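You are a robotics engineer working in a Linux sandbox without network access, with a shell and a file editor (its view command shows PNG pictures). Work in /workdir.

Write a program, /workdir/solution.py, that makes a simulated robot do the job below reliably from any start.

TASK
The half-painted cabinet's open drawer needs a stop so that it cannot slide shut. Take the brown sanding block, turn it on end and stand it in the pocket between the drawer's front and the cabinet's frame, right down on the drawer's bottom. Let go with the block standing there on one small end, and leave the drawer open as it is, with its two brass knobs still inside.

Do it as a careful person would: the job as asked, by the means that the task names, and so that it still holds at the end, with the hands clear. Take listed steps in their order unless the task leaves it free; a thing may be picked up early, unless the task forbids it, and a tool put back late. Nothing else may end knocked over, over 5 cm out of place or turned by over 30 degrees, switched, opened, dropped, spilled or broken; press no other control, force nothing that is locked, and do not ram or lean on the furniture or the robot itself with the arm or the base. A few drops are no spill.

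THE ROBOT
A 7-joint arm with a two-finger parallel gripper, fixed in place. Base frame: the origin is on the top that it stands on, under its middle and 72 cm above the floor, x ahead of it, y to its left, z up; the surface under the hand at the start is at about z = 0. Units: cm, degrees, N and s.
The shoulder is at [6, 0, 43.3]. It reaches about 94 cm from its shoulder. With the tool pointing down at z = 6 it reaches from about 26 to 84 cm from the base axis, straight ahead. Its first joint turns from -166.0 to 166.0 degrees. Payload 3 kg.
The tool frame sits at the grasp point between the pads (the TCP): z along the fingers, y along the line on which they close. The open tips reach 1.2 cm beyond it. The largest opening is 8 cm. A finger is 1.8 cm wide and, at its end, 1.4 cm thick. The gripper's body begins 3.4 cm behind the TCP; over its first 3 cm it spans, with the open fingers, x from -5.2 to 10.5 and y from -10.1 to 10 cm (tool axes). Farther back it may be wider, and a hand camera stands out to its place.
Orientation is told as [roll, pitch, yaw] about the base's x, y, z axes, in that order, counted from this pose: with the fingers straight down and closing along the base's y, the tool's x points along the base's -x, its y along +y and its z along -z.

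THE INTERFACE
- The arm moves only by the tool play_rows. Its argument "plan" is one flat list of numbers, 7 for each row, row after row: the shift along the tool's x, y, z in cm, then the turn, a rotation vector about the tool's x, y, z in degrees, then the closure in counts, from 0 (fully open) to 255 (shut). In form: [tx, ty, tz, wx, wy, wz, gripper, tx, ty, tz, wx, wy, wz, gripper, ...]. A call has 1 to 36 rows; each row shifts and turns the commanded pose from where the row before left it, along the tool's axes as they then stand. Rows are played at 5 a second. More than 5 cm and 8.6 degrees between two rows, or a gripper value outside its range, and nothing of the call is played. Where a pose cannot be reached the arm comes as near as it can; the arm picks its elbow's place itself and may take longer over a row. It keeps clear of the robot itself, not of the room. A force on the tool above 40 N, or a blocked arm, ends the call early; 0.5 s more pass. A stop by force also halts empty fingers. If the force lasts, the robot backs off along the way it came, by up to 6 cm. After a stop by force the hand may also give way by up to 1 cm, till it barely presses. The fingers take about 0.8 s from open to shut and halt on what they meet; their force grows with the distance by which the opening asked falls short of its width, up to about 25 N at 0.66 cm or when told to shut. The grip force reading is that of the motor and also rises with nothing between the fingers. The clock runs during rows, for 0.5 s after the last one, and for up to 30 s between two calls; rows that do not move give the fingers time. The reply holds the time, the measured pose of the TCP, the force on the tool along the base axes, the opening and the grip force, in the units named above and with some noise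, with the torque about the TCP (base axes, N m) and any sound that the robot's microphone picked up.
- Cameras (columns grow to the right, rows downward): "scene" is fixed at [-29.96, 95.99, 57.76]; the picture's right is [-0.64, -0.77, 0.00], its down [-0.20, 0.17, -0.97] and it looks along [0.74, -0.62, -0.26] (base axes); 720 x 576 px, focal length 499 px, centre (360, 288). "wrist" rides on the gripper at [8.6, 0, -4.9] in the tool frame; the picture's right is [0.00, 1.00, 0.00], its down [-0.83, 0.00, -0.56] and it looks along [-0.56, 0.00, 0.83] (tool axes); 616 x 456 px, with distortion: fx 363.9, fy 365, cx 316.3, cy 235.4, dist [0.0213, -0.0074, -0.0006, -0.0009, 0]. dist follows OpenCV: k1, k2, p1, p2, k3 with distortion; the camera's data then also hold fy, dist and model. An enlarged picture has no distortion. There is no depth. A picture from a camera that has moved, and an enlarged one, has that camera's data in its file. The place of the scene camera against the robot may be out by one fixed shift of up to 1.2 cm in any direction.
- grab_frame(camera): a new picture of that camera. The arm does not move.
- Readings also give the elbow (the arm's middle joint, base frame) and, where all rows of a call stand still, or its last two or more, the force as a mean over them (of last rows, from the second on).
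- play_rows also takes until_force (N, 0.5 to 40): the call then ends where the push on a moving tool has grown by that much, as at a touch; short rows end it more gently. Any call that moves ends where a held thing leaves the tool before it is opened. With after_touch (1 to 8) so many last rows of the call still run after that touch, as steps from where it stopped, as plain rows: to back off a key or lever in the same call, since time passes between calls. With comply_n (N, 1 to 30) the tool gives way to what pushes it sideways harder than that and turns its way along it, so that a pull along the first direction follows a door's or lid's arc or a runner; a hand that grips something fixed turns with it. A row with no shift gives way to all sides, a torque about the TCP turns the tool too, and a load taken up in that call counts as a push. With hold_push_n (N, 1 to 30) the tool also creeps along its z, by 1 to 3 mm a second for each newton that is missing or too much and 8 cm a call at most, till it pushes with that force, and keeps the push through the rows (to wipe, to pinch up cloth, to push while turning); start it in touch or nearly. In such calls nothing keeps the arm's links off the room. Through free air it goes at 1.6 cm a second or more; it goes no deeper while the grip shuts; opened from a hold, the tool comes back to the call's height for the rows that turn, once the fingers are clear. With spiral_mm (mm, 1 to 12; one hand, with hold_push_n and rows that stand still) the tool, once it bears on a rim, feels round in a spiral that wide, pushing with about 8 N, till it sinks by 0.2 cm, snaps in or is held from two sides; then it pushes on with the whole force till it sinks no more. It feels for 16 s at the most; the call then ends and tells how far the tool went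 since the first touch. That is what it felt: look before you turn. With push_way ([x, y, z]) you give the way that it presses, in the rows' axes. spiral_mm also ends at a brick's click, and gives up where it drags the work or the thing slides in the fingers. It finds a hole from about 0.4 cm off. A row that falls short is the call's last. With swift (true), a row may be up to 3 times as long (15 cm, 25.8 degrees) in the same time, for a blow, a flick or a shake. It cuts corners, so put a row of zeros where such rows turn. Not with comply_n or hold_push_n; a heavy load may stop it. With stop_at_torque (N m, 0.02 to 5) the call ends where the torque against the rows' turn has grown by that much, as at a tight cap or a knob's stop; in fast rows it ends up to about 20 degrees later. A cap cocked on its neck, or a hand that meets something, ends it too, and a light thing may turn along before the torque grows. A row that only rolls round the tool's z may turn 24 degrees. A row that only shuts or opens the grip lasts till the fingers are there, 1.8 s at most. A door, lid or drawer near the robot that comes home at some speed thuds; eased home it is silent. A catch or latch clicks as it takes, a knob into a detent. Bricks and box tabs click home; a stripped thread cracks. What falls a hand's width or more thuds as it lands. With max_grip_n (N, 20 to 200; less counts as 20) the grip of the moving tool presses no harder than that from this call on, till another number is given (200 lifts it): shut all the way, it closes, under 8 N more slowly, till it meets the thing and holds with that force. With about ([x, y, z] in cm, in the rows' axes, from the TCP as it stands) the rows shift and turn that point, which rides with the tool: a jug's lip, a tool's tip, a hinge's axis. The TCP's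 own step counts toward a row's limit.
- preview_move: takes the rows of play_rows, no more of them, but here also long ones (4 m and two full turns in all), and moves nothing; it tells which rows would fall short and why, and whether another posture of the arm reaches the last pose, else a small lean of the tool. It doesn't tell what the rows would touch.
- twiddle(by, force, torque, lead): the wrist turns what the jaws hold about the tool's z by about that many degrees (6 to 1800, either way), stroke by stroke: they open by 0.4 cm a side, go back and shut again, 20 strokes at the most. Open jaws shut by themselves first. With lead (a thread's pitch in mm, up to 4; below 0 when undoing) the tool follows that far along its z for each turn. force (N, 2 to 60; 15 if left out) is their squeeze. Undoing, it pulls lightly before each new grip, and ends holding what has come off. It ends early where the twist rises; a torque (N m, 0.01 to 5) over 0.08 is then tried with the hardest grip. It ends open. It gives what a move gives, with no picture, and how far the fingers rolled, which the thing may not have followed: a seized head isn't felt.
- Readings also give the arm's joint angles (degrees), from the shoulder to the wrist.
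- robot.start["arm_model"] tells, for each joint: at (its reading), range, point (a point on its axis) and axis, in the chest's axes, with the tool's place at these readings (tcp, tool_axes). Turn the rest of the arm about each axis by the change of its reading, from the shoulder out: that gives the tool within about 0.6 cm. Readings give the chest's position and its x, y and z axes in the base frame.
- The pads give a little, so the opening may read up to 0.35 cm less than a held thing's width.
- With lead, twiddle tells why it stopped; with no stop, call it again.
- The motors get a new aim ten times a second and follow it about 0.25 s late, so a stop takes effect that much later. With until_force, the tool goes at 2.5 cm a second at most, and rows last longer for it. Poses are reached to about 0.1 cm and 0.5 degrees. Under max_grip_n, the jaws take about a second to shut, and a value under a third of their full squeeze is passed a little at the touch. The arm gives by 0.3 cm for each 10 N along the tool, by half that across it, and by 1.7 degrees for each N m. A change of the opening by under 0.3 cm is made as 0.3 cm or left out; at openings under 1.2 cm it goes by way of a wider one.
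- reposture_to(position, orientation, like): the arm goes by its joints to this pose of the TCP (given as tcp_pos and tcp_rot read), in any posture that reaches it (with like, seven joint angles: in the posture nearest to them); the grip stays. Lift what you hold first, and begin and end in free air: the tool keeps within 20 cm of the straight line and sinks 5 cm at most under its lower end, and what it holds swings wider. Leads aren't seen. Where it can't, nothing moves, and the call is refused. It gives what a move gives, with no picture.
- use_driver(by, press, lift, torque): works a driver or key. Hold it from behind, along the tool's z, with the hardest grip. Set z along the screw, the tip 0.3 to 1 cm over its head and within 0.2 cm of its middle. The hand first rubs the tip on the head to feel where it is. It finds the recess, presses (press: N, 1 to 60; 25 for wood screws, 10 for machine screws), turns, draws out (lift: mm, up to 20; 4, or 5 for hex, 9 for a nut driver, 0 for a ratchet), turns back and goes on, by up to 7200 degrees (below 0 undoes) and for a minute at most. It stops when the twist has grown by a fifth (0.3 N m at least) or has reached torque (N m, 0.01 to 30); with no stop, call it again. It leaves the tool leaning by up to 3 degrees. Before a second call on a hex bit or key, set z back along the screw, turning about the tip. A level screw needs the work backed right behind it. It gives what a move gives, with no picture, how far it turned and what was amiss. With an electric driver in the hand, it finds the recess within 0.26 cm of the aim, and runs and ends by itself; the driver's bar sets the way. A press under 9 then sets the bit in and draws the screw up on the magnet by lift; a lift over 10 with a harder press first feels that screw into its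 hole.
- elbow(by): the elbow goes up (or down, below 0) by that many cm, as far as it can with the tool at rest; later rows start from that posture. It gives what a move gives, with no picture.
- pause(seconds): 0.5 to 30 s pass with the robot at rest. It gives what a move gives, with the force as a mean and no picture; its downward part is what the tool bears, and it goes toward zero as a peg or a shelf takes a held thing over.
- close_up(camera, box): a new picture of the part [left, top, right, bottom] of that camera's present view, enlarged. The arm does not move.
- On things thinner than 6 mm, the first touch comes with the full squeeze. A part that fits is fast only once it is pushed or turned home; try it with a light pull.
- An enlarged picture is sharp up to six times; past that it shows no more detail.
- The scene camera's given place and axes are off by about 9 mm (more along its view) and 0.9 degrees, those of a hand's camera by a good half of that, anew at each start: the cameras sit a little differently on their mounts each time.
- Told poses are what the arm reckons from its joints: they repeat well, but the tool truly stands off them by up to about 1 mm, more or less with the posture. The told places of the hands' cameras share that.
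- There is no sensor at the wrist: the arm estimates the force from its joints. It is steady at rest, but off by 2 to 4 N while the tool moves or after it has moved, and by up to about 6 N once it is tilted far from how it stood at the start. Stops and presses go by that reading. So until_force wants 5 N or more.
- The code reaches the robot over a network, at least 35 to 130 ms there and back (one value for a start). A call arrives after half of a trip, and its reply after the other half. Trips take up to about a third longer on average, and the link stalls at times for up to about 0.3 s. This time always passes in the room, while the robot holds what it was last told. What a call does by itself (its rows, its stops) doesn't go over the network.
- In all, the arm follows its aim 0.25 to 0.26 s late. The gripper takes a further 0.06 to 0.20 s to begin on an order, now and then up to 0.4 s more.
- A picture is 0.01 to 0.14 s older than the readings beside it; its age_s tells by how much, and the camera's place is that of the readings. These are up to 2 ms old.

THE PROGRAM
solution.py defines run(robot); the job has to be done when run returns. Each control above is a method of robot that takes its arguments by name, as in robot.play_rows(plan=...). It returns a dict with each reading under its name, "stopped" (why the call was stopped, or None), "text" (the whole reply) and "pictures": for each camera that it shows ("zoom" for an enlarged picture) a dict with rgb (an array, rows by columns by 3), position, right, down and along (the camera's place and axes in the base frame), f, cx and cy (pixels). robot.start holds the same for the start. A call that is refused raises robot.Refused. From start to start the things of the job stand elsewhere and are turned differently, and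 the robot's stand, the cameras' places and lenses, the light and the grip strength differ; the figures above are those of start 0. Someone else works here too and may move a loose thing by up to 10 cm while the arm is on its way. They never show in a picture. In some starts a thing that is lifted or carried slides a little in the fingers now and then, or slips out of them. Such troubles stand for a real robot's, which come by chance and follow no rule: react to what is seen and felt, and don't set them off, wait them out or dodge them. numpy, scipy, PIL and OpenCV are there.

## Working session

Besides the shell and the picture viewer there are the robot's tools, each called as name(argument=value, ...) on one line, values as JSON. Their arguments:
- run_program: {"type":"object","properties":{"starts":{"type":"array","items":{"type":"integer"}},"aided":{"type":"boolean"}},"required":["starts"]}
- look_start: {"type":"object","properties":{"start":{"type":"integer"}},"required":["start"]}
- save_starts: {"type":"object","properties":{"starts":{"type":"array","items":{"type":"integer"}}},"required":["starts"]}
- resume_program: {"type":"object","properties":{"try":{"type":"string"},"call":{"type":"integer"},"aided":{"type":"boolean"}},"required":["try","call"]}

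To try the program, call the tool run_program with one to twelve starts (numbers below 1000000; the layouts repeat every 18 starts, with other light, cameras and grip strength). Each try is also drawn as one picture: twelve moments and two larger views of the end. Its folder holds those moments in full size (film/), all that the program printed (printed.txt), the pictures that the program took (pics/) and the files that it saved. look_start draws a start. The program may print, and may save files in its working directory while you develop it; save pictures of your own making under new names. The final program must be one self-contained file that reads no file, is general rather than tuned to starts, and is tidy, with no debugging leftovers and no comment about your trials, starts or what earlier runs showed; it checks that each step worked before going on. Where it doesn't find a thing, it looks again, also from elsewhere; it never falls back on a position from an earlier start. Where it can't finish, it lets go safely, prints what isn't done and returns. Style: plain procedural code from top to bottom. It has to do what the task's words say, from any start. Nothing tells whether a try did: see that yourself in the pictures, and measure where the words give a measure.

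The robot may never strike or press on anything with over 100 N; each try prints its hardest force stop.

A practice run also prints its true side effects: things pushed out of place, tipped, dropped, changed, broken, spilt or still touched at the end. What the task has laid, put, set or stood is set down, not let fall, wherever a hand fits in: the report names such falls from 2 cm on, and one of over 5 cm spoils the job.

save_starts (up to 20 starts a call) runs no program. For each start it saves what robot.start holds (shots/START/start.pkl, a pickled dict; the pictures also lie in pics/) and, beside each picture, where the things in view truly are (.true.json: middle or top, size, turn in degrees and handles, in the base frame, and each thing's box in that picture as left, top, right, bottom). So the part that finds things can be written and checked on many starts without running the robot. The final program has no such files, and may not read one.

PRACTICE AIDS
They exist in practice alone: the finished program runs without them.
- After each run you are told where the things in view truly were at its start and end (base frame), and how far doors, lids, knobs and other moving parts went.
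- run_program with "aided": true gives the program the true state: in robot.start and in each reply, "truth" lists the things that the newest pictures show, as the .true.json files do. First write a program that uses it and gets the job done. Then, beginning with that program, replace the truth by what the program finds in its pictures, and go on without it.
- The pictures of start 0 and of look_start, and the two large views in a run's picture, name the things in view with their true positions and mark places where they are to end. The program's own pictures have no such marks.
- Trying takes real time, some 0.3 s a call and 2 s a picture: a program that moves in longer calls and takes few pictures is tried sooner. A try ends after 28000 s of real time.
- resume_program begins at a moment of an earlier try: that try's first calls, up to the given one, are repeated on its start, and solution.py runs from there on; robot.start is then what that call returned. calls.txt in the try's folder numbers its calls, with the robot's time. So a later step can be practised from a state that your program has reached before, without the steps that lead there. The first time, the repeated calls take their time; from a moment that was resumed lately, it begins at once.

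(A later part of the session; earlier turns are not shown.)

```bash
cd /workdir/dev; sed -n 420,800p S.py
```

```text
                            x_scale=(1, 1, 10, 1, 10, 10)[:len(values)], ftol=1e-4)
        values = fit.x
    block, close = resting(face, *values), np.abs(fit.fun[:-1]) < 0.2 + 1 / scale
    share = close.sum() / len(in_sight)
    log('refine',face,np.round(values,2),close.sum(),in_sight.sum(),len(in_sight),round(speckle(view, hidden, block),3)) #DBG
    if close.sum() < max(0.65 * in_sight.sum(), 16) or not -1.2 < lowest(block) < 2.5:
        return None
    if ((expected and difference(block, resting(*place))[0] < 1.5) or (share > 0.72 and len(place) == 4)
            or (share > 0.5 and speckle(view, hidden, block) > 0.025)):
        return 2 * close.sum() - in_sight.sum(), (face, *values), tuple(part[close] for part in edges)
    return None


def corrected(world, view):
    """A wrist view with the camera where it truly sits, and with the fingers marked."""
    view = {**view, "pose": view["told"] @ nudge(world["mount"])}
    finger = np.array([(x, view["opening"] / 2 + y, z) for x in (-1.1, 1.1)
                       for y, z in ((0, 1.2), (1.4, 1.2), (0, -0.9), (1, -3.4), (2.8, -3.4), (2.8, -2.2))])
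    fingers = hull_mask(view, apply(view["tool"], finger)) | hull_mask(view, apply(view["tool"], finger * (1, -1, 1)))
    return {**view, "fingers": grown(fingers, 12 if mount_known(world) else 50)}


def hidden_part(world, view):
    cabinet = draw_cabinet(view, world["cabinet"], world["drawer_out"]) > 0
    return grown(cabinet, 8) | view["fingers"]


def mount_known(world):
    """Whether the block, at one place, was seen from sides different enough to tell how the camera sits."""
    return world["mount_fixed"] or any(difference(spot["sights"][0][0]["told"], view["told"])[1] > 50
                                       for spot in world["spots"] for view, _ in spot["sights"])


def adjust(world, spots):
    """Fit the block's places and the camera's mount to all sights; also gives the newest sight's error."""
    def spots_for(values):
        parts = np.split(values[6:], np.cumsum([len(spot["place"]) - 1 for spot in spots]))
        return [{**spot, "place": (spot["place"][0], *part)} for spot, part in zip(spots, parts)]

    def errors(values):
        return [edge_errors({**view, "pose": view["told"] @ nudge(values)}, resting(*spot["place"]), edges)
                for spot in spots_for(values) for view, edges in spot["sights"]]

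    def weighed(values):
        return np.r_[np.concatenate(errors(values)) / 0.15, (values[:6] - expected) / spread]

    expected, spread = (world["mount"], 1e-3) if world["mount_fixed"] else (0, np.repeat([0.45, 0.3], 3))
    guess = np.concatenate([world["mount"]] + [spot["place"][1:] for spot in spots])
    values = least_squares(weighed, guess, method="lm").x
    return spots_for(values), values[:6], np.abs(errors(values)[-1]).mean()


def sight_block(world, view):
    """Look for the block on the bench in a wrist view, and learn its place and the camera's mount from it.

    It is taken to lie level unless a tilt, as on top of something, explains its outline much better.
    """
    hidden = hidden_part(world, view)
    known = [] if world["block"] is None else [place_of(world["block"])]
    facing = known[0][3] if known else 0
    guesses = known + [(face, x, y, facing + wrapped(yaw - facing, 180), 0, 0, 0)
                       for patch in block_candidates(view, hidden) for match, (face, x, y, yaw) in patch
                       if match > max(0.45, patch[0][0] - 0.12)]
    fits = [refine_block(view, hidden, guess[:count], guess in known)
            for guess in guesses for count in ((4, 7) if mount_known(world) else (4,))]
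    if not any(fits):
        world["block"] = None
        return False
    belief = {4: 1, 7: 1.05 if known and tilt(world["block"]) > 4 else 0.75}
    _, place, edges = max(filter(None, fits), key=lambda fit: fit[0] * belief[len(fit[1])])
    readings = [world["spots"] + [{"place": place, "sights": [(view, edges)]}]]
    for last in world["spots"][-1:]:
        fuller = max(last["place"], place, key=len)
        apart = difference(resting(*place), resting(*last["place"]))
        if np.less(apart, (3, 4 if len(fuller) == 4 else 20)).all():
            readings.insert(0, world["spots"][:-1] + [{"place": fuller, "sights": last["sights"] + [(view, edges)]}])
    for spots in readings:
        spots, mount, error = adjust(world, spots)
        log('adjust',len(spots),np.round(spots[-1]['place'],2),mount.round(2),round(error,2)) #DBG
        if error < 0.12:
            break
    world.update(spots=spots, mount=mount, block=resting(*spots[-1]["place"]))
    return True


# ---------------------------------------------------------------- following the block by its speckles

def face_marks(view, block, margin):
    """For each face that is in good view, its speckles as (points in the block's frame, descriptors)."""
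    marks = {}
    eye = within(block, view["pose"][:3, 3])
    shade = np.log(view["grey"] + 12)
    for axis, side in itertools.product(range(3), (-1, 1)):
        normal, across, down = np.roll(np.eye(3), -axis, axis=0)
        middle = side * normal * BLOCK / 2
        if side * normal @ (eye - middle) < 0.2 * np.linalg.norm(eye - middle):
            continue
        corner = middle - (across + down) * (BLOCK / 2 + margin)
        steps = np.array([across, down]) / 24
        columns, rows = np.meshgrid(*(np.arange((BLOCK @ way + 2 * margin) * 24) for way in (across, down)))
        points = corner + np.stack([columns, rows], -1) @ steps
        pixels = project(view, apply(block, points))
        usable = ~grown(sample(view["fingers"].astype(np.float32), pixels, 1.0) > 0.5, 4)
        image = sample(shade, pixels, float(np.median(shade)))
        image -= cv2.GaussianBlur(image, (0, 0), 8)
        on_face = usable & (block_distance(np.eye(4), points) < 0.01)
        if on_face.sum() < 500:
            continue
        image = np.clip(128 + 30 * image / (np.median(np.abs(image[on_face])) + 1e-3), 0, 255).astype(np.uint8)
        keys, descriptors = cv2.SIFT_create().detectAndCompute(image, usable.astype(np.uint8))
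        if len(keys) > 10:
            marks[axis, side] = corner + np.array([key.pt for key in keys]) @ steps, descriptors
    return marks


def match_block(view, marks, guess):
    """The pose near the guess at which the picture shows the block's known speckles, or None."""
    points, pixels = [], []
    for face, (seen, descriptors) in face_marks(view, guess, 2.5).items():
        if face not in marks:
            continue
        pairs = [best for best, second in cv2.BFMatcher().knnMatch(marks[face][1], descriptors, k=2)
                 if best.distance < 0.8 * second.distance]
        if len(pairs) < 10:
            continue
        known, now = marks[face][0][[pair.queryIdx for pair in pairs]], seen[[pair.trainIdx for pair in pairs]]
        _, agree = cv2.findHomography(np.delete(known, face[0], 1), np.delete(now, face[0], 1), cv2.RANSAC, 0.08)
        if agree is not None and agree.sum() >= 10:
            points.extend(known[agree[:, 0] > 0])
            pixels.extend(project(view, apply(guess, now[agree[:, 0] > 0])))
    if len(points) < 12:
        return None
    fit = least_squares(lambda trial: np.r_[(project(view, apply(guess @ nudge(trial), points)) - pixels).ravel(), trial / 30],
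                        np.zeros(6), loss="soft_l1")
    log('match',len(points),fit.x.round(2),np.abs(fit.fun).mean().round(2)) #DBG
    near = np.less(difference(np.eye(4), nudge(fit.x)), (7, 45)).all()
    return guess @ nudge(fit.x) if near and np.abs(fit.fun).mean() < 1.5 else None


def match_outline(view, guess):
    """The block's pose by its outline, or None. This is too coarse to tell small shifts, so then the guess stands."""
    def moved(values):
        slide = pose((values[0], 0, values[1]), turn("y", values[2]))
        return view["tool"] @ slide @ np.linalg.inv(view["tool"]) @ guess

    fits = []
    for sag, swing in itertools.product((0, 1.2, 2.4, 3.6), (0, -12, 12)):
        values = np.r_[-sag * view["tool"][2, [0, 2]], swing]
        for reach in (14, 8, 8):
            edges, in_sight = block_edges(view, view["fingers"], moved(values), reach, plain=True)
            fit = least_squares(lambda trial: np.r_[edge_errors(view, moved(trial), edges), trial / (30, 30, 100)],
                                values, loss="cauchy", f_scale=reach / 80, x_scale=(1, 1, 10), ftol=1e-4)
            values = fit.x
        fits.append(((np.abs(fit.fun[:-3]) < 0.15).sum() / max(in_sight.sum(), 20) - sag / 100, *values))
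    share, *values = max(fits)
    log('outline',round(share,2),np.round(values,2),np.round(sorted(f[0] for f in fits),2),speckle(view, view["fingers"], guess)) #DBG
    if share < 0.7:
        return None
    return guess if np.less(difference(guess, moved(values)), (1.1, 8)).all() else moved(values)


def follow_block(view, marks, guess, pivot):
    """The block's pose, where it may have swung from the guess about a point, in the plane of the pads; or None."""
    hinge = pose(pivot, view["tool"][:3, :3])
    for swing in (0, -25, 25, -50, 50, -75, 75):
        swung = hinge @ pose(rotation=turn("y", swing)) @ np.linalg.inv(hinge) @ guess
        block = match_block(view, marks, swung)
        if block is not None and np.greater(difference(block, swung), (1, 3)).any():
            block = match_block(view, marks, block)
        if block is not None:
            return block
    sandpaper = speckle(view, view["fingers"], guess) < 0.018
    return match_outline(view, guess) if sandpaper else None


# ---------------------------------------------------------------- the things on the bench

def stereo_points(view, hidden, others):
    """The points in space of a picture's edges, matched in the other (view, hidden) pairs level by level."""
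    def detail(each, mask):
        image, weight = np.log(each["grey"] + 12), np.where(mask, 1e-4, 1).astype(np.float32)
        around = cv2.GaussianBlur(image * weight, (0, 0), 3) / cv2.GaussianBlur(weight, (0, 0), 3)
        return weight * (cv2.GaussianBlur(image, (0, 0), 0.7) - around)

    def summed(image):
        return cv2.blur(image, (5, 5))

    own = np.ascontiguousarray(detail(view, hidden)[::2, ::2])
    rows, columns = np.indices(own.shape)
    origin = view["pose"][:3, 3]
    way = rays(view, 2 * np.stack([columns, rows], -1)).reshape(*own.shape, 3)
    way /= np.minimum(way[..., 2:], -0.2)
    nearest = max(origin[2] - 42, 14)
    levels = origin[2] - 1 / np.arange(1 / (origin[2] + 3), 1 / nearest, 1 / (view["focal"][0] * 7))
    power = summed(own * own)
    worst = np.ones((len(levels), *own.shape), np.float32)
    for other, other_hidden in others:
        layers = np.dstack([detail(other, other_hidden), ~other_hidden]).astype(np.float32)
        for index, level in enumerate(levels):
            where = project(other, origin + way * (level - origin[2])).astype(np.float32)
            warped, seen = cv2.split(cv2.remap(layers, where, None, cv2.INTER_LINEAR))
            match = 2 * summed(own * warped) / (power + summed(warped * warped) + 1e-5)
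            worst[index] = np.minimum(worst[index], np.where(seen > 0.99, match, -1))
    best = np.clip(worst.argmax(0), 1, len(levels) - 2)
    below, peak, above = (worst[best + shift, rows, columns] for shift in (-1, 0, 1))
    rival = np.where(np.abs(np.arange(len(levels))[:, None, None] - best) > 4, worst, -1).max(0)
    good = (peak > 0.7) & (peak > rival + 0.1) & (np.abs(own) > 0.015) & ~hidden[::2, ::2]
    between = np.clip((above - below) / np.maximum(4 * peak - 2 * above - 2 * below, 1e-3), -0.5, 0.5)
    heights = np.interp((best + between)[good], np.arange(len(levels)), levels)
    return origin + way[good] * (heights - origin[2])[:, None]


def map_bench(world, views):
    """Enter what three parallel wrist views show on the bench, the block apart, in the height map."""
    views = [corrected(world, view) for view in views]
    masks = [hidden_part(world, view) for view in views]
    block = apply(world["block"], CORNERS * BLOCK)
    pairs = [(view, mask | grown(hull_mask(view, block), 8)) for view, mask in zip(views, masks)]
    points = np.concatenate([stereo_points(*pairs[index], pairs[:index] + pairs[index + 1:]) for index in range(3)])
    points = points[block_distance(world["block"], points) > 2.3]  # Nearer, its shadow's edges give false matches.
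    points = points[cKDTree(points).query_ball_point(points, 1.0, return_length=True) > 14]
    floor = np.dstack([cell_places(), np.zeros(world["heights"].shape)])
    seen = np.ones(world["heights"].shape, bool)
    for view, mask in zip(views, masks):
        seen &= sample(mask.astype(np.float32), project(view, floor), 1.0) < 0.5
        seen &= sample(view["fingers"].astype(np.float32), project(view, floor + UNSEEN_HEIGHT * UP), 1.0) < 0.5
    heights = np.zeros(seen.shape)
    np.maximum.at(heights, cells(points), points[:, 2])
    # A jar's or tub's rim shows only in parts, so the whole circle round them counts as taken.
    vessels, count = ndimage.label(grown(heights > 5, 4))
    for number in range(1, count + 1):
        rim = (vessels == number) & (heights > 5)
        middle, radius = cv2.minEnclosingCircle(floor[rim, :2].astype(np.float32))
        if radius < 8:
            inside = np.linalg.norm(floor[..., :2] - middle, axis=2) < radius - 0.7
            heights[inside] = np.maximum(heights[inside], np.percentile(heights[rim], 90))
            world["vessels"].append((middle, radius))
    set_heights(world, np.maximum(heights, np.where(seen, 0, world["heights"])))
    world["bare"] |= seen
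    world["bare"][cells(points)] = False


def find_knobs(world, view):
    """The brass knobs that a view shows in the drawer, as (x, y) in the cabinet's frame."""
    brass = coloured(view, (41.5, 65), (0.3, 1.1)) & ~view["fingers"] & ~view["glare"]
    block = world["block"] if world["held"] is None else view["tool"] @ world["held"]
    if block is not None and not on_bench(block):
        brass &= ~hull_mask(view, apply(block, CORNERS * BLOCK))
    patches, _ = ndimage.label(brass, np.ones((3, 3)))
    knobs = []
    for number in np.flatnonzero(np.bincount(patches.ravel())[1:] > 40) + 1:
        hull = cv2.convexHull(cv2.findNonZero((patches == number).astype(np.uint8)))
        centre, radius = cv2.minEnclosingCircle(hull)
        middle = on_level(view, centre, DRAWER_BOTTOM + 2)[0]
        x, y, _ = within(world["cabinet"], middle)
        knob_like = 0.7 < radius / scale_at(view, middle) < 2.2 and cv2.contourArea(hull) > 1.5 * radius ** 2
        if knob_like and -world["drawer_out"] < x < 4 and abs(y) < 16:
            knobs.append((x, y))
    return knobs


# ---------------------------------------------------------------- the arm and its clearance

# Spheres (x, y, z, radius) round the hand, in the tool's frame.
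HAND = np.array([(0, y, z, 2.3) for y in np.linspace(-8.4, 8.4, 7) for z in (-5.4, -9.6)]
                + [(-4.2, y, z, 1.4) for y in (-0.8, 0.8) for z in (-5.6, -7.6)]
                + [(9.5, 0, -6.8, 2.3), (5.5, 0, -8.4, 1.5), (0, -7.5, -14, 3.0), (0, 8.5, -12.5, 2.8)]
                + [(0, 0, z, 5.3) for z in (-15, -20, -25)])
FINGERS = np.array([(0, side * y, z, 1.0) for side in (-1, 1) for y, z in ((4.6, 0.2), (4.9, -1.2), (5.9, -2.6))])
# Spheres round the links: (joint, joint whose axis runs along the link, distance along it,
# distance along the joint's own axis, radius).
LINKS = ([(1, 2, along, 0, 7.0) for along in (12, 19, 26)] + [(3, 2, 0, across, 7.0) for across in (-6, 0, 6)]
         + [(5, 4, along, 0, 7.0) for along in (-32, -27, -22)]
         + [(5, 4, -18, 5, 5.5), (5, 4, -13, 8, 5.0), (5, 4, -7, 9, 5.0), (5, 4, 0, 8, 6.2), (5, 4, 0, 1, 6.5)])
STAND = [((-22, -13, 0), (17, 24, 10)), ((-10, -12, 0), (17, 12, 50))]
POLE = ((-21, 14, 0), (-13, 23, 200))
CELL, REACH = 0.5, 110
LEVELS = np.array([1.0, 1.8, 2.8, 4, 5.5, 7, 8.2, 9.4, 10.6, 12, 15, 19, 24, 30, 36, 45, 70])
UNSEEN_HEIGHT = 11.5


def arm_frames(model, postures):
    """For each posture the joints' points and axes and the tool's pose."""
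    rotation, shift = np.tile(np.eye(3), (len(postures), 1, 1)), np.tile(model["chest"], (len(postures), 1))
    points, axes = [], []
    for point, axis, angle in zip(model["point"], model["axis"], np.radians(postures - model["at"]).T):
        points.append(rotation @ point + shift)
        axes.append(rotation @ axis)
        rotation = Rotation.from_rotvec(axes[-1] * angle[:, None]).as_matrix() @ rotation
        shift = points[-1] - rotation @ point
    tools = np.tile(np.eye(4), (len(postures), 1, 1))
    tools[:, :3, :3], tools[:, :3, 3] = rotation @ model["tool_axes"].T, rotation @ model["tcp"] + shift
    return np.stack(points, 1), np.stack(axes, 1), tools


def solve_postures(model, goals, seeds, rounds):
    """Postures near the seeds that reach the goals, and how freely the tool can move in each (0: not reached)."""
    low, high = model["range"].T + [[4], [-4]]
    postures = seeds.copy()
    for _ in range(rounds):
        points, axes, tools = arm_frames(model, postures)
        twist = Rotation.from_matrix(goals[:, :3, :3] @ tools[:, :3, :3].transpose(0, 2, 1)).as_rotvec()
        error = np.hstack([goals[:, :3, 3] - tools[:, :3, 3], 25 * twist])
        jacobian = np.concatenate([np.cross(axes, tools[:, None, :3, 3] - points), 25 * axes], 2)
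        normal = jacobian.transpose(0, 2, 1) @ jacobian
        change = np.degrees(jacobian @ np.linalg.solve(normal + 2 * np.eye(6), error[..., None]))[..., 0]
        postures += change / np.maximum(np.abs(change).max(1, keepdims=True) / 20, 1)
        postures[:, :6] = np.clip(postures[:, :6], low[:6], high[:6])
    postures[:, 6] = (postures[:, 6] - low[6]) % 360 + low[6]
    reached = (np.linalg.norm(error, axis=1) < 0.05) & ((postures > low + 2) & (postures < high - 2)).all(1)
    return postures, reached * np.sqrt(np.abs(np.linalg.eigvalsh(normal)[:, 0]))


def cabinet_distance(world, points):
    if world["cabinet"] is None:
        return np.full(points.shape[:-1], np.inf)
    local, out = within(world["cabinet"], points), world["drawer_out"]
    parts = [((0, -HALF_WIDTH, 0), (DEPTH, HALF_WIDTH, 53.3)),
             ((5, -HALF_WIDTH, 0), (DEPTH, HALF_WIDTH, 59.5)),
             ((12.5, -HALF_WIDTH, 0), (DEPTH, HALF_WIDTH, 68.1)),
             ((-out, -HALF_INNER, DRAWER_UNDER), (0, HALF_INNER, DRAWER_BOTTOM + 2.6)),
             ((-out, -HALF_INNER, DRAWER_UNDER), (DRAWER_FRONT - out, HALF_INNER, DRAWER_RIM)),
             ((-out, -HALF_INNER, DRAWER_UNDER), (0, -15.3, DRAWER_RIM)),
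             ((-out, 15.3, DRAWER_UNDER), (0, HALF_INNER, DRAWER_RIM)),
             ((-out - 4, -3, 41.5), (-out, 3, 49.5)),  # the drawer's pull
             ((-3, -16, 20.5), (0, -13, 23.5)),  # the door's knob
             ((0, -12, 52), (5.5, -3, 54.4)), ((0, -25, 52), (5.5, -12, 56)),  # the brush on the top
             ((DEPTH + 10, -200, 0), (100, 200, 200))]  # the wall
    return np.min([box_distance(local, *part) for part in parts], axis=0) - world["cabinet_doubt"]


def cell_places():
    middles = np.arange(-REACH, REACH, CELL) + CELL / 2
    return np.stack(np.meshgrid(middles, middles, indexing="ij"), -1)


def cells(points):
    return tuple(np.moveaxis(np.clip((points[..., :2] + REACH) / CELL, 0, 2 * REACH / CELL - 1).astype(int), -1, 0))


def clutter_distance(world, points):
    above = np.maximum(points[..., 2:] - LEVELS, 0).astype(np.float32)
    return np.sqrt((world["clutter"][cells(points)] ** 2 + above ** 2).min(-1))


def set_heights(world, heights):
    """Keep the bench's height map, and for each level every cell's distance from what reaches up to it."""
    world["heights"] = heights
    floors = np.r_[0.7, LEVELS[:-1]]
    world["clutter"] = CELL * np.dstack([np.minimum(cv2.distanceTransform((heights <= floor).astype(np.uint8), cv2.DIST_L2, 5), 400)
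                                         for floor in floors])


def block_spheres(block):
    core = [(x, y, 0) for x in (-4.1, -1.4, 1.4, 4.1) for y in (-1.7, 1.7)]
    return np.column_stack([apply(block, core), np.full(len(core), 2.2)])


def clearance(world, postures, held=None, at_work=False):
    """The least room, for each posture, between the arm with what it holds and everything else.

    At work the hand may be round the block and just above the bench.
    """
    points, axes, tools = arm_frames(world["arm"], postures)
    spheres = np.vstack([HAND, FINGERS] + ([] if held is None else [block_spheres(held)]))
    links = np.stack([points[:, joint] + along * axes[:, link] + across * axes[:, joint]
                      for joint, link, along, across, _ in LINKS], 1)
    centres = np.concatenate([links, spheres[:, :3] @ tools[:, :3, :3].transpose(0, 2, 1) + tools[:, None, :3, 3]], 1)
    radii = np.r_[[link[-1] for link in LINKS], spheres[:, 3]]
    distance = np.min([cabinet_distance(world, centres), clutter_distance(world, centres), box_distance(centres, *POLE)], axis=0)
    wrist = len(LINKS) - 2
    for part in STAND:
        distance[:, wrist:] = np.minimum(distance[:, wrist:], box_distance(centres[:, wrist:], *part))
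    distance[:, :len(LINKS)] = np.minimum(distance[:, :len(LINKS)], links[..., 2])
    if at_work:
        scrapes = (centres[..., 2] - radii)[:, :len(LINKS) + len(HAND)].min(1) < 0.8
        return np.where(scrapes, -1, (distance - radii).min(1))
    distance = np.minimum(distance, centres[..., 2])
    if world["block"] is not None:
        distance = np.minimum(distance, block_distance(world["block"], centres))
    return (distance - radii).min(1)
```

```bash
cd /workdir/dev; sed -n 800,1150p S.py
```

```text
    return (distance - radii).min(1)


def rank_tracks(world, tracks, costs, need, want, held=None, at_work=False):
    """Postures that follow each track of tool poses with the needed room, best first, as (cost, index, postures)."""
    if not tracks:
        return []
    swings = np.array([0, -30, 30, -60, 60])
    index = np.repeat(np.arange(len(tracks)), len(swings))
    tracks, swing = np.asarray(tracks), np.tile(swings, len(tracks))
    wrist = tracks[index, 0, :3, 3] - 20 * tracks[index, 0, :3, 2] - world["arm"]["point"][0]
    seeds = np.tile([0.0, 25, 0, 95, 0, 70, 0], (len(index), 1))
    seeds[:, 0], seeds[:, 2] = heading(wrist.T) + swing, -swing
    seeds[:, 6] = heading(wrist.T) - heading(-tracks[index, 0, :3, 0].T)
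    postures, cost = seeds[:, None], np.asarray(costs, float)[index]
    room, freedom = np.full(len(index), float(want)), np.full(len(index), 7.0)
    for step in range(tracks.shape[1]):
        solved, free = solve_postures(world["arm"], tracks[index, step], postures[:, -1], 12 if step else 35)
        keep = (free > 2) & ((step == 0) | (np.abs(solved - postures[:, -1]).max(1) < 40))
        if not keep.any():
            return []
        room[keep] = np.minimum(room[keep], clearance(world, solved[keep], held, at_work))
        keep &= room >= need
        postures = np.concatenate([postures, solved[:, None]], 1)[keep]
        index, cost, room, freedom = index[keep], cost[keep], room[keep], np.minimum(freedom, free)[keep]
        if not keep.any():
            return []
    postures = postures[:, 1:]
    cost += 10 * ((want - room) / (want - need)) ** 2 + 0.15 * (7 - freedom) ** 2 + np.abs(postures[:, 0, 2]) / 60
    cost += np.abs(postures[:, 0] - world["posture"]) @ [2, 2, 2, 2, 1, 1, 1] / 300
    return [(cost[best], index[best], postures[best], room[best], freedom[best]) for best in np.argsort(cost)]


def plan_route(world, goal):
    """Postures from the present one to the goal, joined by straight moves of the joints that keep clear of things."""
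    lever = np.array([1.1, 1.1, 0.9, 0.9, 0.45, 0.5, 0.2])
    ends = np.array([world["posture"], goal])

    def free(postures, margin):
        both = np.vstack([ends, postures])
        room = clearance(world, both, world["held"])
        if world["held"] is not None and margin > 3:  # Where there is a choice, nothing is carried over open paint.
            carried = (arm_frames(world["arm"], both)[2] @ world["held"])[:, :2, 3]
            for middle, radius in world["vessels"]:
                room = np.minimum(room, np.linalg.norm(carried - middle, axis=1) - radius)
        from_ends = np.linalg.norm((postures[:, None] - ends) * lever, axis=2)
        return room[2:] >= np.minimum(margin, (room[:2] - 0.4 + 0.1 * from_ends).min(1))

    def open_between(a, b, margin):
        return free(np.linspace(a, b, 2 + int(np.linalg.norm((b - a) * lever) / 1.5)), margin).all()

    chance = world["chance"]
    low, high = world["arm"]["range"].T + [[6], [-6]]
    for margin, count, spread in ((5, 300, 16), (4, 500, 25), (2.5, 800, 30)):
        nodes = ends[0] + np.clip(chance.uniform(-0.2, 1.2, (count, 1)), 0, 1) * (ends[1] - ends[0])
        nodes = np.clip(nodes + chance.normal(0, spread, nodes.shape) * chance.uniform(0.2, 1, (count, 1)), low, high)
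        nodes = np.vstack([ends, nodes[free(nodes, margin + 1)]])
        lengths = np.linalg.norm((nodes[:, None] - nodes) * lever, axis=2)
        lengths, checked = 3 + lengths + lengths ** 2 / 200, set()
        for _ in range(600):
            total, before = dijkstra(lengths, indices=1, return_predecessors=True)
            if not np.isfinite(total[0]):
                break
            route = [0]
            while route[-1] != 1:
                route.append(before[route[-1]])
            for a, b in set(zip(route, route[1:])) - checked:
                checked.add((a, b))
                if not open_between(nodes[a], nodes[b], margin):
                    lengths[a, b] = lengths[b, a] = np.inf
            if np.isfinite(lengths[route[:-1], route[1:]]).all():
                short = [0]
                while short[-1] != 1:
                    short.append(next(node for node in route[::-1] if open_between(nodes[short[-1]], nodes[node], margin)))
                return nodes[short]
    return None


# ---------------------------------------------------------------- moving and looking

def note(world, reply):
    """Keep a reply's readings; gives why the call was stopped, if it was."""
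    world["tool"] = pose(reply["tcp_pos"], turn("xyz", reply["tcp_rot"]) @ DOWN)
    world["posture"], world["opening"] = np.array(reply["joint angles"], float), reply["opening"]
    log('   @',reply['clock'],reply['tcp_pos'],reply['tcp_rot'],reply['ft_force'],reply['opening'],reply['grasp_force'],str(reply['stopped'])[:60],[l for l in reply['text'].split('\n') if l[:7]!='stopped' and l.split(':')[0] not in ('mean force','clock','tcp_pos','tcp_rot','ft_force','wrist_torque','opening','grasp_force','joint angles','elbow','chest position','chest axes',"joints allow a turn about the tool's z of")]) #DBG
    return reply["stopped"]


def travel(robot, world, route):
    for start, end in zip(route, route[1:]):
        legs = 1 + int((np.abs(end - start) / [40, 40, 40, 40, 60, 60, 120]).max())
        for posture in np.linspace(start, end, legs + 1)[1:]:
            tool = arm_frames(world["arm"], posture[None])[2][0]
            angles = Rotation.from_matrix(tool[:3, :3] @ DOWN).as_euler("xyz", degrees=True)
            reply = robot.reposture_to(position=tool[:3, 3].tolist(), orientation=angles.tolist(), like=posture.tolist())
            stopped = note(world, reply)
            log('travel',posture.round(0),'dev',np.abs(world['posture']-posture).max().round(1),'elbow',np.linalg.norm(np.diff(arm_frames(world['arm'],np.array([posture,world['posture']]))[0][:,3:5],axis=0),axis=2).round(1),'room',clearance(world,world['posture'][None],world['held']).round(1)) #DBG
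            if stopped:
                raise Trouble(f"the arm was stopped on its way ({stopped})")


def go_to_best(robot, world, ranked, aim):
    """Go to the start of the best track to which there is a way; gives its index and postures.

    Postures that have led to trouble come last.
    """
    def troubles(entry):
        return sum(np.abs(entry[2][0] - posture).max() < 12 for posture in world["shunned"])

    for _, index, postures, *_ in sorted(ranked, key=lambda entry: entry[0] + 5 * troubles(entry))[:8]:
        route = plan_route(world, postures[0])
        log('go',aim,len(ranked),index,np.round(_,1),None if route is None else len(route)) #DBG
        if route is not None:
            world["aim"] = postures[0]
            travel(robot, world, route)
            return index, postures
        world["shunned"].append(postures[0])
    raise NoWay(f"there is no clear way to {aim}")


def glide(robot, world, goal, step=1.5, **stops):
    """Move the tool straight to the goal; gives why it was stopped, if it was."""
    rotation, shift = world["tool"][:3, :3], goal[:3, 3] - world["tool"][:3, 3]
    twist = Rotation.from_matrix(rotation.T @ goal[:3, :3]).as_rotvec(degrees=True)
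    count = min(36, 1 + int(max(np.linalg.norm(shift) / step, np.linalg.norm(twist) / 3)))
    plan = []
    for row in range(count):
        axes = rotation @ Rotation.from_rotvec(twist * row / count, degrees=True).as_matrix()
        plan += [*(shift @ axes / count).tolist(), *(twist / count).tolist(), world["grip"]]
    log('glide',goal[:3,3].round(2),Rotation.from_matrix(goal[:3, :3] @ DOWN).as_euler("xyz", degrees=True).round(1),stops) #DBG
    return note(world, robot.play_rows(plan=plan, **stops))


def rise(robot, world, height):
    stopped = glide(robot, world, raised(world["tool"], height))
    if stopped:
        raise Trouble(f"the hand was stopped as it rose ({stopped})")


def set_grip(robot, world, closure):
    world["grip"] = closure
    note(world, robot.play_rows(plan=[0, 0, 0, 0, 0, 0, closure] * 3))


def room_along(world, goals, held=None):
    """The least room as the tool moves on through these poses; below zero where it cannot."""
    posture, room = world["posture"][None], np.inf
    for goal in goals:
        posture, freedom = solve_postures(world["arm"], goal[None], posture, 15)
        room = min(room, clearance(world, posture, held, at_work=True)[0] if freedom[0] > 1 else -9)
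    return room


def look(robot, world):
    """A wrist view, taken once the arm has settled."""
    note(world, robot.pause(seconds=0.5))
    reply = robot.grab_frame(camera="wrist") #DBG
    for t in reply.get('truth',[]): #DBG
        if t['name']=='sanding block': log('TRUTH',t['centre'],t['yaw'],t['tilt'],t['foot_top_z']) #DBG
        elif 'centre' in t and 'knob' not in t['name'] and np.linalg.norm(np.subtract(world.setdefault('T',{}).setdefault(t['name'],t['centre']),t['centre']))>0.3: log('MOVED',t['name'],world['T'].pop(t['name']),t['centre']) #DBG
    view = make_view(reply["pictures"]["wrist"]) #DBG
#REL    view = make_view(robot.grab_frame(camera="wrist")["pictures"]["wrist"])
    return corrected(world, {**view, "told": view["pose"], "tool": world["tool"], "opening": world["opening"]})


def go_look(robot, world, target, distances, bearings, aim, shifts=((0, 0, 0),)):
    """Wrist views down on the target, one for each shift; bearings maps the camera's possible headings to costs."""
    tracks, costs = [], []
    for (rank, distance), bearing, slant, side in itertools.product(enumerate(distances), bearings,
                                                                    (10, 24, 38, 52), (0, -20, 20)):
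        axes = turn("z", bearing) @ turn("x", side) @ turn("y", -slant) @ [[0, 1, 0], [1, 0, 0], [0, 0, -1]]
        eye = target - distance * axes @ (0, -0.15, 0.99)
        sight = 12 if target[2] > DRAWER_BOTTOM else cabinet_distance(world, np.linspace(eye, target, 12)[:8]).min()
        if sight > 2:
            tracks.append([pose(eye + turn("z", bearing) @ shift, axes) @ np.linalg.inv(world["camera"])
                           for shift in shifts])
            costs.append(bearings[bearing] + 3 * rank + (slant / 20) ** 2 + (side / 15) ** 2 + max(12 - sight, 0) / 3)
    _, postures = go_to_best(robot, world, rank_tracks(world, tracks, costs, 2.5, 6, world["held"]), aim)
    views = [look(robot, world)]
    for posture in postures[1:]:
        travel(robot, world, [world["posture"], posture])
        views.append(look(robot, world))
    return views


# ---------------------------------------------------------------- the steps of the job

def place_cabinet(world, values, doubt):
    world.update(cabinet=pose((values[0], values[1], 0), turn("z", values[2])), cabinet_doubt=doubt)


def measure_drawer(world):
    """Fit the cabinet, the drawer and the knobs to the view from above, with what is known of the camera's mount."""
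    view = corrected(world, world["drawer_view"])
    values = np.array([*world["cabinet"][:2, 3], heading(world["cabinet"][:3, 0]), world["drawer_out"]])
    for reach in (3, 1):
        values, _, share = fit_cabinet(view, values, reach, 2)
    log('cabinet',values.round(2),round(share,2)) #DBG
    if share < 0.75 or not DRAWER_FRONT + 5 < values[3] < DRAWER_TRAVEL + 2.5:
        world["drawer_view"] = None
        raise Trouble("the open drawer does not show from above")
    place_cabinet(world, values, 0.3 if mount_known(world) else 2)
    world["drawer_out"] = min(values[3], DRAWER_TRAVEL)
    world["knobs"] = find_knobs(world, view)
    log('knobs',np.round(world['knobs'],1).tolist()) #DBG


def view_drawer(robot, world):
    bearings = {heading(world["cabinet"][:3, 0]) + swing: (swing / 25) ** 2 for swing in range(-60, 61, 20)}
    target = apply(world["cabinet"], (-7, 0, 48))
    world["drawer_view"], = go_look(robot, world, target, (36, 30, 42), bearings, "a view of the drawer")
    measure_drawer(world)


def find_cabinet(robot, world):
    """Find the cabinet with the scene camera, else from high up with both cameras, then measure it from above."""
    found = search_cabinet(make_view(robot.grab_frame(camera="scene")["pictures"]["scene"]))
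    for bearing in (0, 55, -55, 110, -110):
        if found is not None:
            break
        if world["cabinet"] is None:
            set_heights(world, np.where(np.linalg.norm(cell_places(), axis=2) > 38, LEVELS[-1], UNSEEN_HEIGHT))
        go_to_best(robot, world, [(0, 0, np.array([[bearing, -35.0, 0, 85, 0, 115, 0]]))], "a lookout")
        found = search_cabinet(make_view(robot.grab_frame(camera="scene")["pictures"]["scene"]))
        if found is None:
            found = search_cabinet(look(robot, world))
    if found is None:
        raise Trouble("the cabinet is not in sight")
    place_cabinet(world, found, 5)
    set_heights(world, np.full(world["heights"].shape, UNSEEN_HEIGHT))
    view_drawer(robot, world)


def likely_places(robot, world):
    """Where to look for the block: at speckled brown patches in the scene camera, then all round the cabinet."""
    scene = make_view(robot.grab_frame(camera="scene")["pictures"]["scene"])
    cabinet = world["cabinet"]
    x, y, yaw = fit_cabinet(scene, np.array([*cabinet[:2, 3], heading(cabinet[:3, 0])]), 2, 2)[0]
    hidden = grown(draw_cabinet(scene, pose((x, y, 0), turn("z", yaw)), world["drawer_out"]) > 0, 4)
    patches = []
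    for (overlap, place), *_ in block_candidates(scene, hidden):
        if overlap > 0.3:
            size = np.array(hidden.shape[::-1])
            corner = np.clip(project(scene, resting(*place)[:3, 3]) - size / 8, 0, 0.75 * size).astype(int)
            zoom = robot.close_up(camera="scene", box=[*corner.tolist(), *(corner + size // 4).tolist()])
            zoom = make_view(zoom["pictures"]["zoom"])
            grain = speckle(zoom, ~grown(cork_mask(zoom), 2), resting(*place))
            log('patch',round(overlap,2),np.round(place,1),round(grain,3)) #DBG
            patches.append((overlap * min(grain, 0.035), resting(*place)[:3, 3]))
    around = apply(cabinet, [(x, y, 0) for x in (-40, -18, 8) for y in (-55, -28, 0, 28, 55) if x < 0 or y])
    around = sorted((place for place in around if 20 < np.linalg.norm(place) < 95),
                    key=lambda place: np.linalg.norm(place[:2] - world["tool"][:2, 3]))
    return [place for _, place in sorted(patches, key=lambda patch: -patch[0])] + around


def find_block(robot, world):
    """Find the block with the wrist camera."""
    for place in likely_places(robot, world):
        try:
            view, = go_look(robot, world, place, (48, 38, 62), ANY_BEARING, "a view of the bench")
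        except NoWay:
            continue
        if sight_block(world, view):
            world.setdefault("first_seen", world["block"][:3, 3])
            return
    raise Trouble("the block is nowhere to be seen on the bench")


def survey(robot, world):
    """See the block from a new side, which also tells the camera's mount, and map what stands round it."""
    block, bearings = world["block"], ANY_BEARING
    if not mount_known(world):
        first = heading(world["spots"][-1]["sights"][0][0]["told"][:3, 0]) - 90
        bearings = {first + swing: 150 / abs(wrapped(swing)) for swing in range(60, 301, 20)}
    views = go_look(robot, world, block[:3, 3], (55, 46), bearings, "a view of the block",
                    ((0, -3.5, 0), (0, 3.5, 0), (-6, 0, 0)))
    for view in views:
        if not sight_block(world, corrected(world, view)):
            raise Trouble("the block is no longer in sight")
    if not mount_known(world) or difference(block, world["block"])[0] > 4:
        raise Trouble("the block has been moved")
    measure_drawer(world)
    map_bench(world, views)
    world["surveyed"] = world["block"][:2, 3]


def grips(block, kinds=None):
    """The ways to take the block, as (cost, kind, the tool's pose, the block's pose in the tool)."""
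    face, *_, roll, pitch = place_of(block)
    seat = pose(block[:3, 3], turn("xy", (roll, pitch)))
    ways = []
    for kind, flip in itertools.product((GRIPS_LYING if face else GRIPS_STANDING)[:kinds], (0, 180)):
        cost, slant, roll, inset = kind
        turned = np.linalg.inv(seat) @ block @ pose(rotation=turn("xyz"[face], flip))
        if face:
            point = apply(turned, (inset - BLOCK[0] / 2, 0, 0)) + UP * (BLOCK[face] / 2 - 1.1)
            rotation = turn("z", heading(turned[:3, 0])) @ turn("y", -slant) @ DOWN @ turn("z", roll)
        else:
            turned = turned @ pose(rotation=turn("z", 180 * (block[2, 0] > 0)))
            point = apply(turned, (inset - BLOCK[0] / 2, 0, 0))
            rotation = turn("z", heading(turned[:3, 2]) + roll) @ turn("y", -slant) @ DOWN
        tool = pose(point, rotation)
        ways.append((cost, kind, seat @ tool, np.linalg.inv(tool) @ turned))
    return ways


def placed(held, foot, yaw, on_end):
    """The held block's pose as it stands or lies at this foot, with the fingers closing across the heading `yaw`."""
    across = np.round(held[1, :3])
    own = np.array([(1, 0, 0), across, np.cross((1, 0, 0), across)])
    rotation = turn("z", yaw) @ turn("y", 90 if on_end else 180 * (own[2] @ held[2, :3] > 0)) @ own
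    return pose(foot + UP * (np.abs(rotation[2]) @ BLOCK) / 2, rotation)


def drawer_plans(world, held):
    """Poses for the held block in the pocket, clear of the knobs, and the ranked tracks down to them."""
    middle = (DRAWER_FRONT - world["drawer_out"]) / 2
    stands, costs = [], []
    for y, swing in itertools.product(range(-8, 9, 2), (0, -12, 12, -24, 24)):
        stand = world["cabinet"] @ placed(held, (middle, y, DRAWER_BOTTOM), swing, on_end=True)
        gap = knob_gap(world, stand)
        if gap > 1:
            stands.append(stand)
            costs.append((y / 2.5) ** 2 + (swing / 12) ** 2 + max(3.5 - gap, 0) ** 2)
    if not stands or lean((stands[0] @ np.linalg.inv(held))[:3, 2]) > 36:
        return [], []
    tracks = [[raised(stand, height) @ np.linalg.inv(held) for height in (OVER_DRAWER, 5, 0)] for stand in stands]
    return stands, rank_tracks(world, tracks, costs, 1, 2.5, at_work=True)


def knob_gap(world, stand):
    knobs = apply(world["cabinet"], np.reshape([(x, y, stand[2, 3]) for x, y in world["knobs"]], (-1, 3)))
    return block_distance(stand, knobs).min(initial=20) - KNOB_RADIUS


def bench_plans(world, held, home, on_end):
    """Poses for the held block on free bench near its home, and the tracks down to them, ranked with the next grip."""
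    feet = np.array([home + (x, y, 0) for x in range(-15, 16, 3) for y in range(-15, 16, 3)])
    room = np.minimum(clutter_distance(world, feet), cabinet_distance(world, feet))
    chosen = [home]
    for foot in feet[np.argsort(-room)[:(room > 3).sum()]]:
        if min(np.linalg.norm(foot - other) for other in chosen) > 5:
            chosen.append(foot)
    places, tracks, costs = [], [], []
    for foot, yaw in itertools.product(chosen[:8], range(0, 360, 20)):
        place = placed(held, foot, yaw, on_end)
        under = cells(apply(place, 1.1 * BLOCK_GRID))
        if world["heights"][under].max() < 0.7 and cabinet_distance(world, apply(place, 1.1 * BLOCK_GRID)).min() > 1:
            places.append(place)
            tracks.append([raised(place, height) @ np.linalg.inv(held) for height in (OVER_BENCH, 0)])
            costs.append(np.linalg.norm(foot - home) / 8 + 10 * (1 - world["bare"][under].mean()))
```

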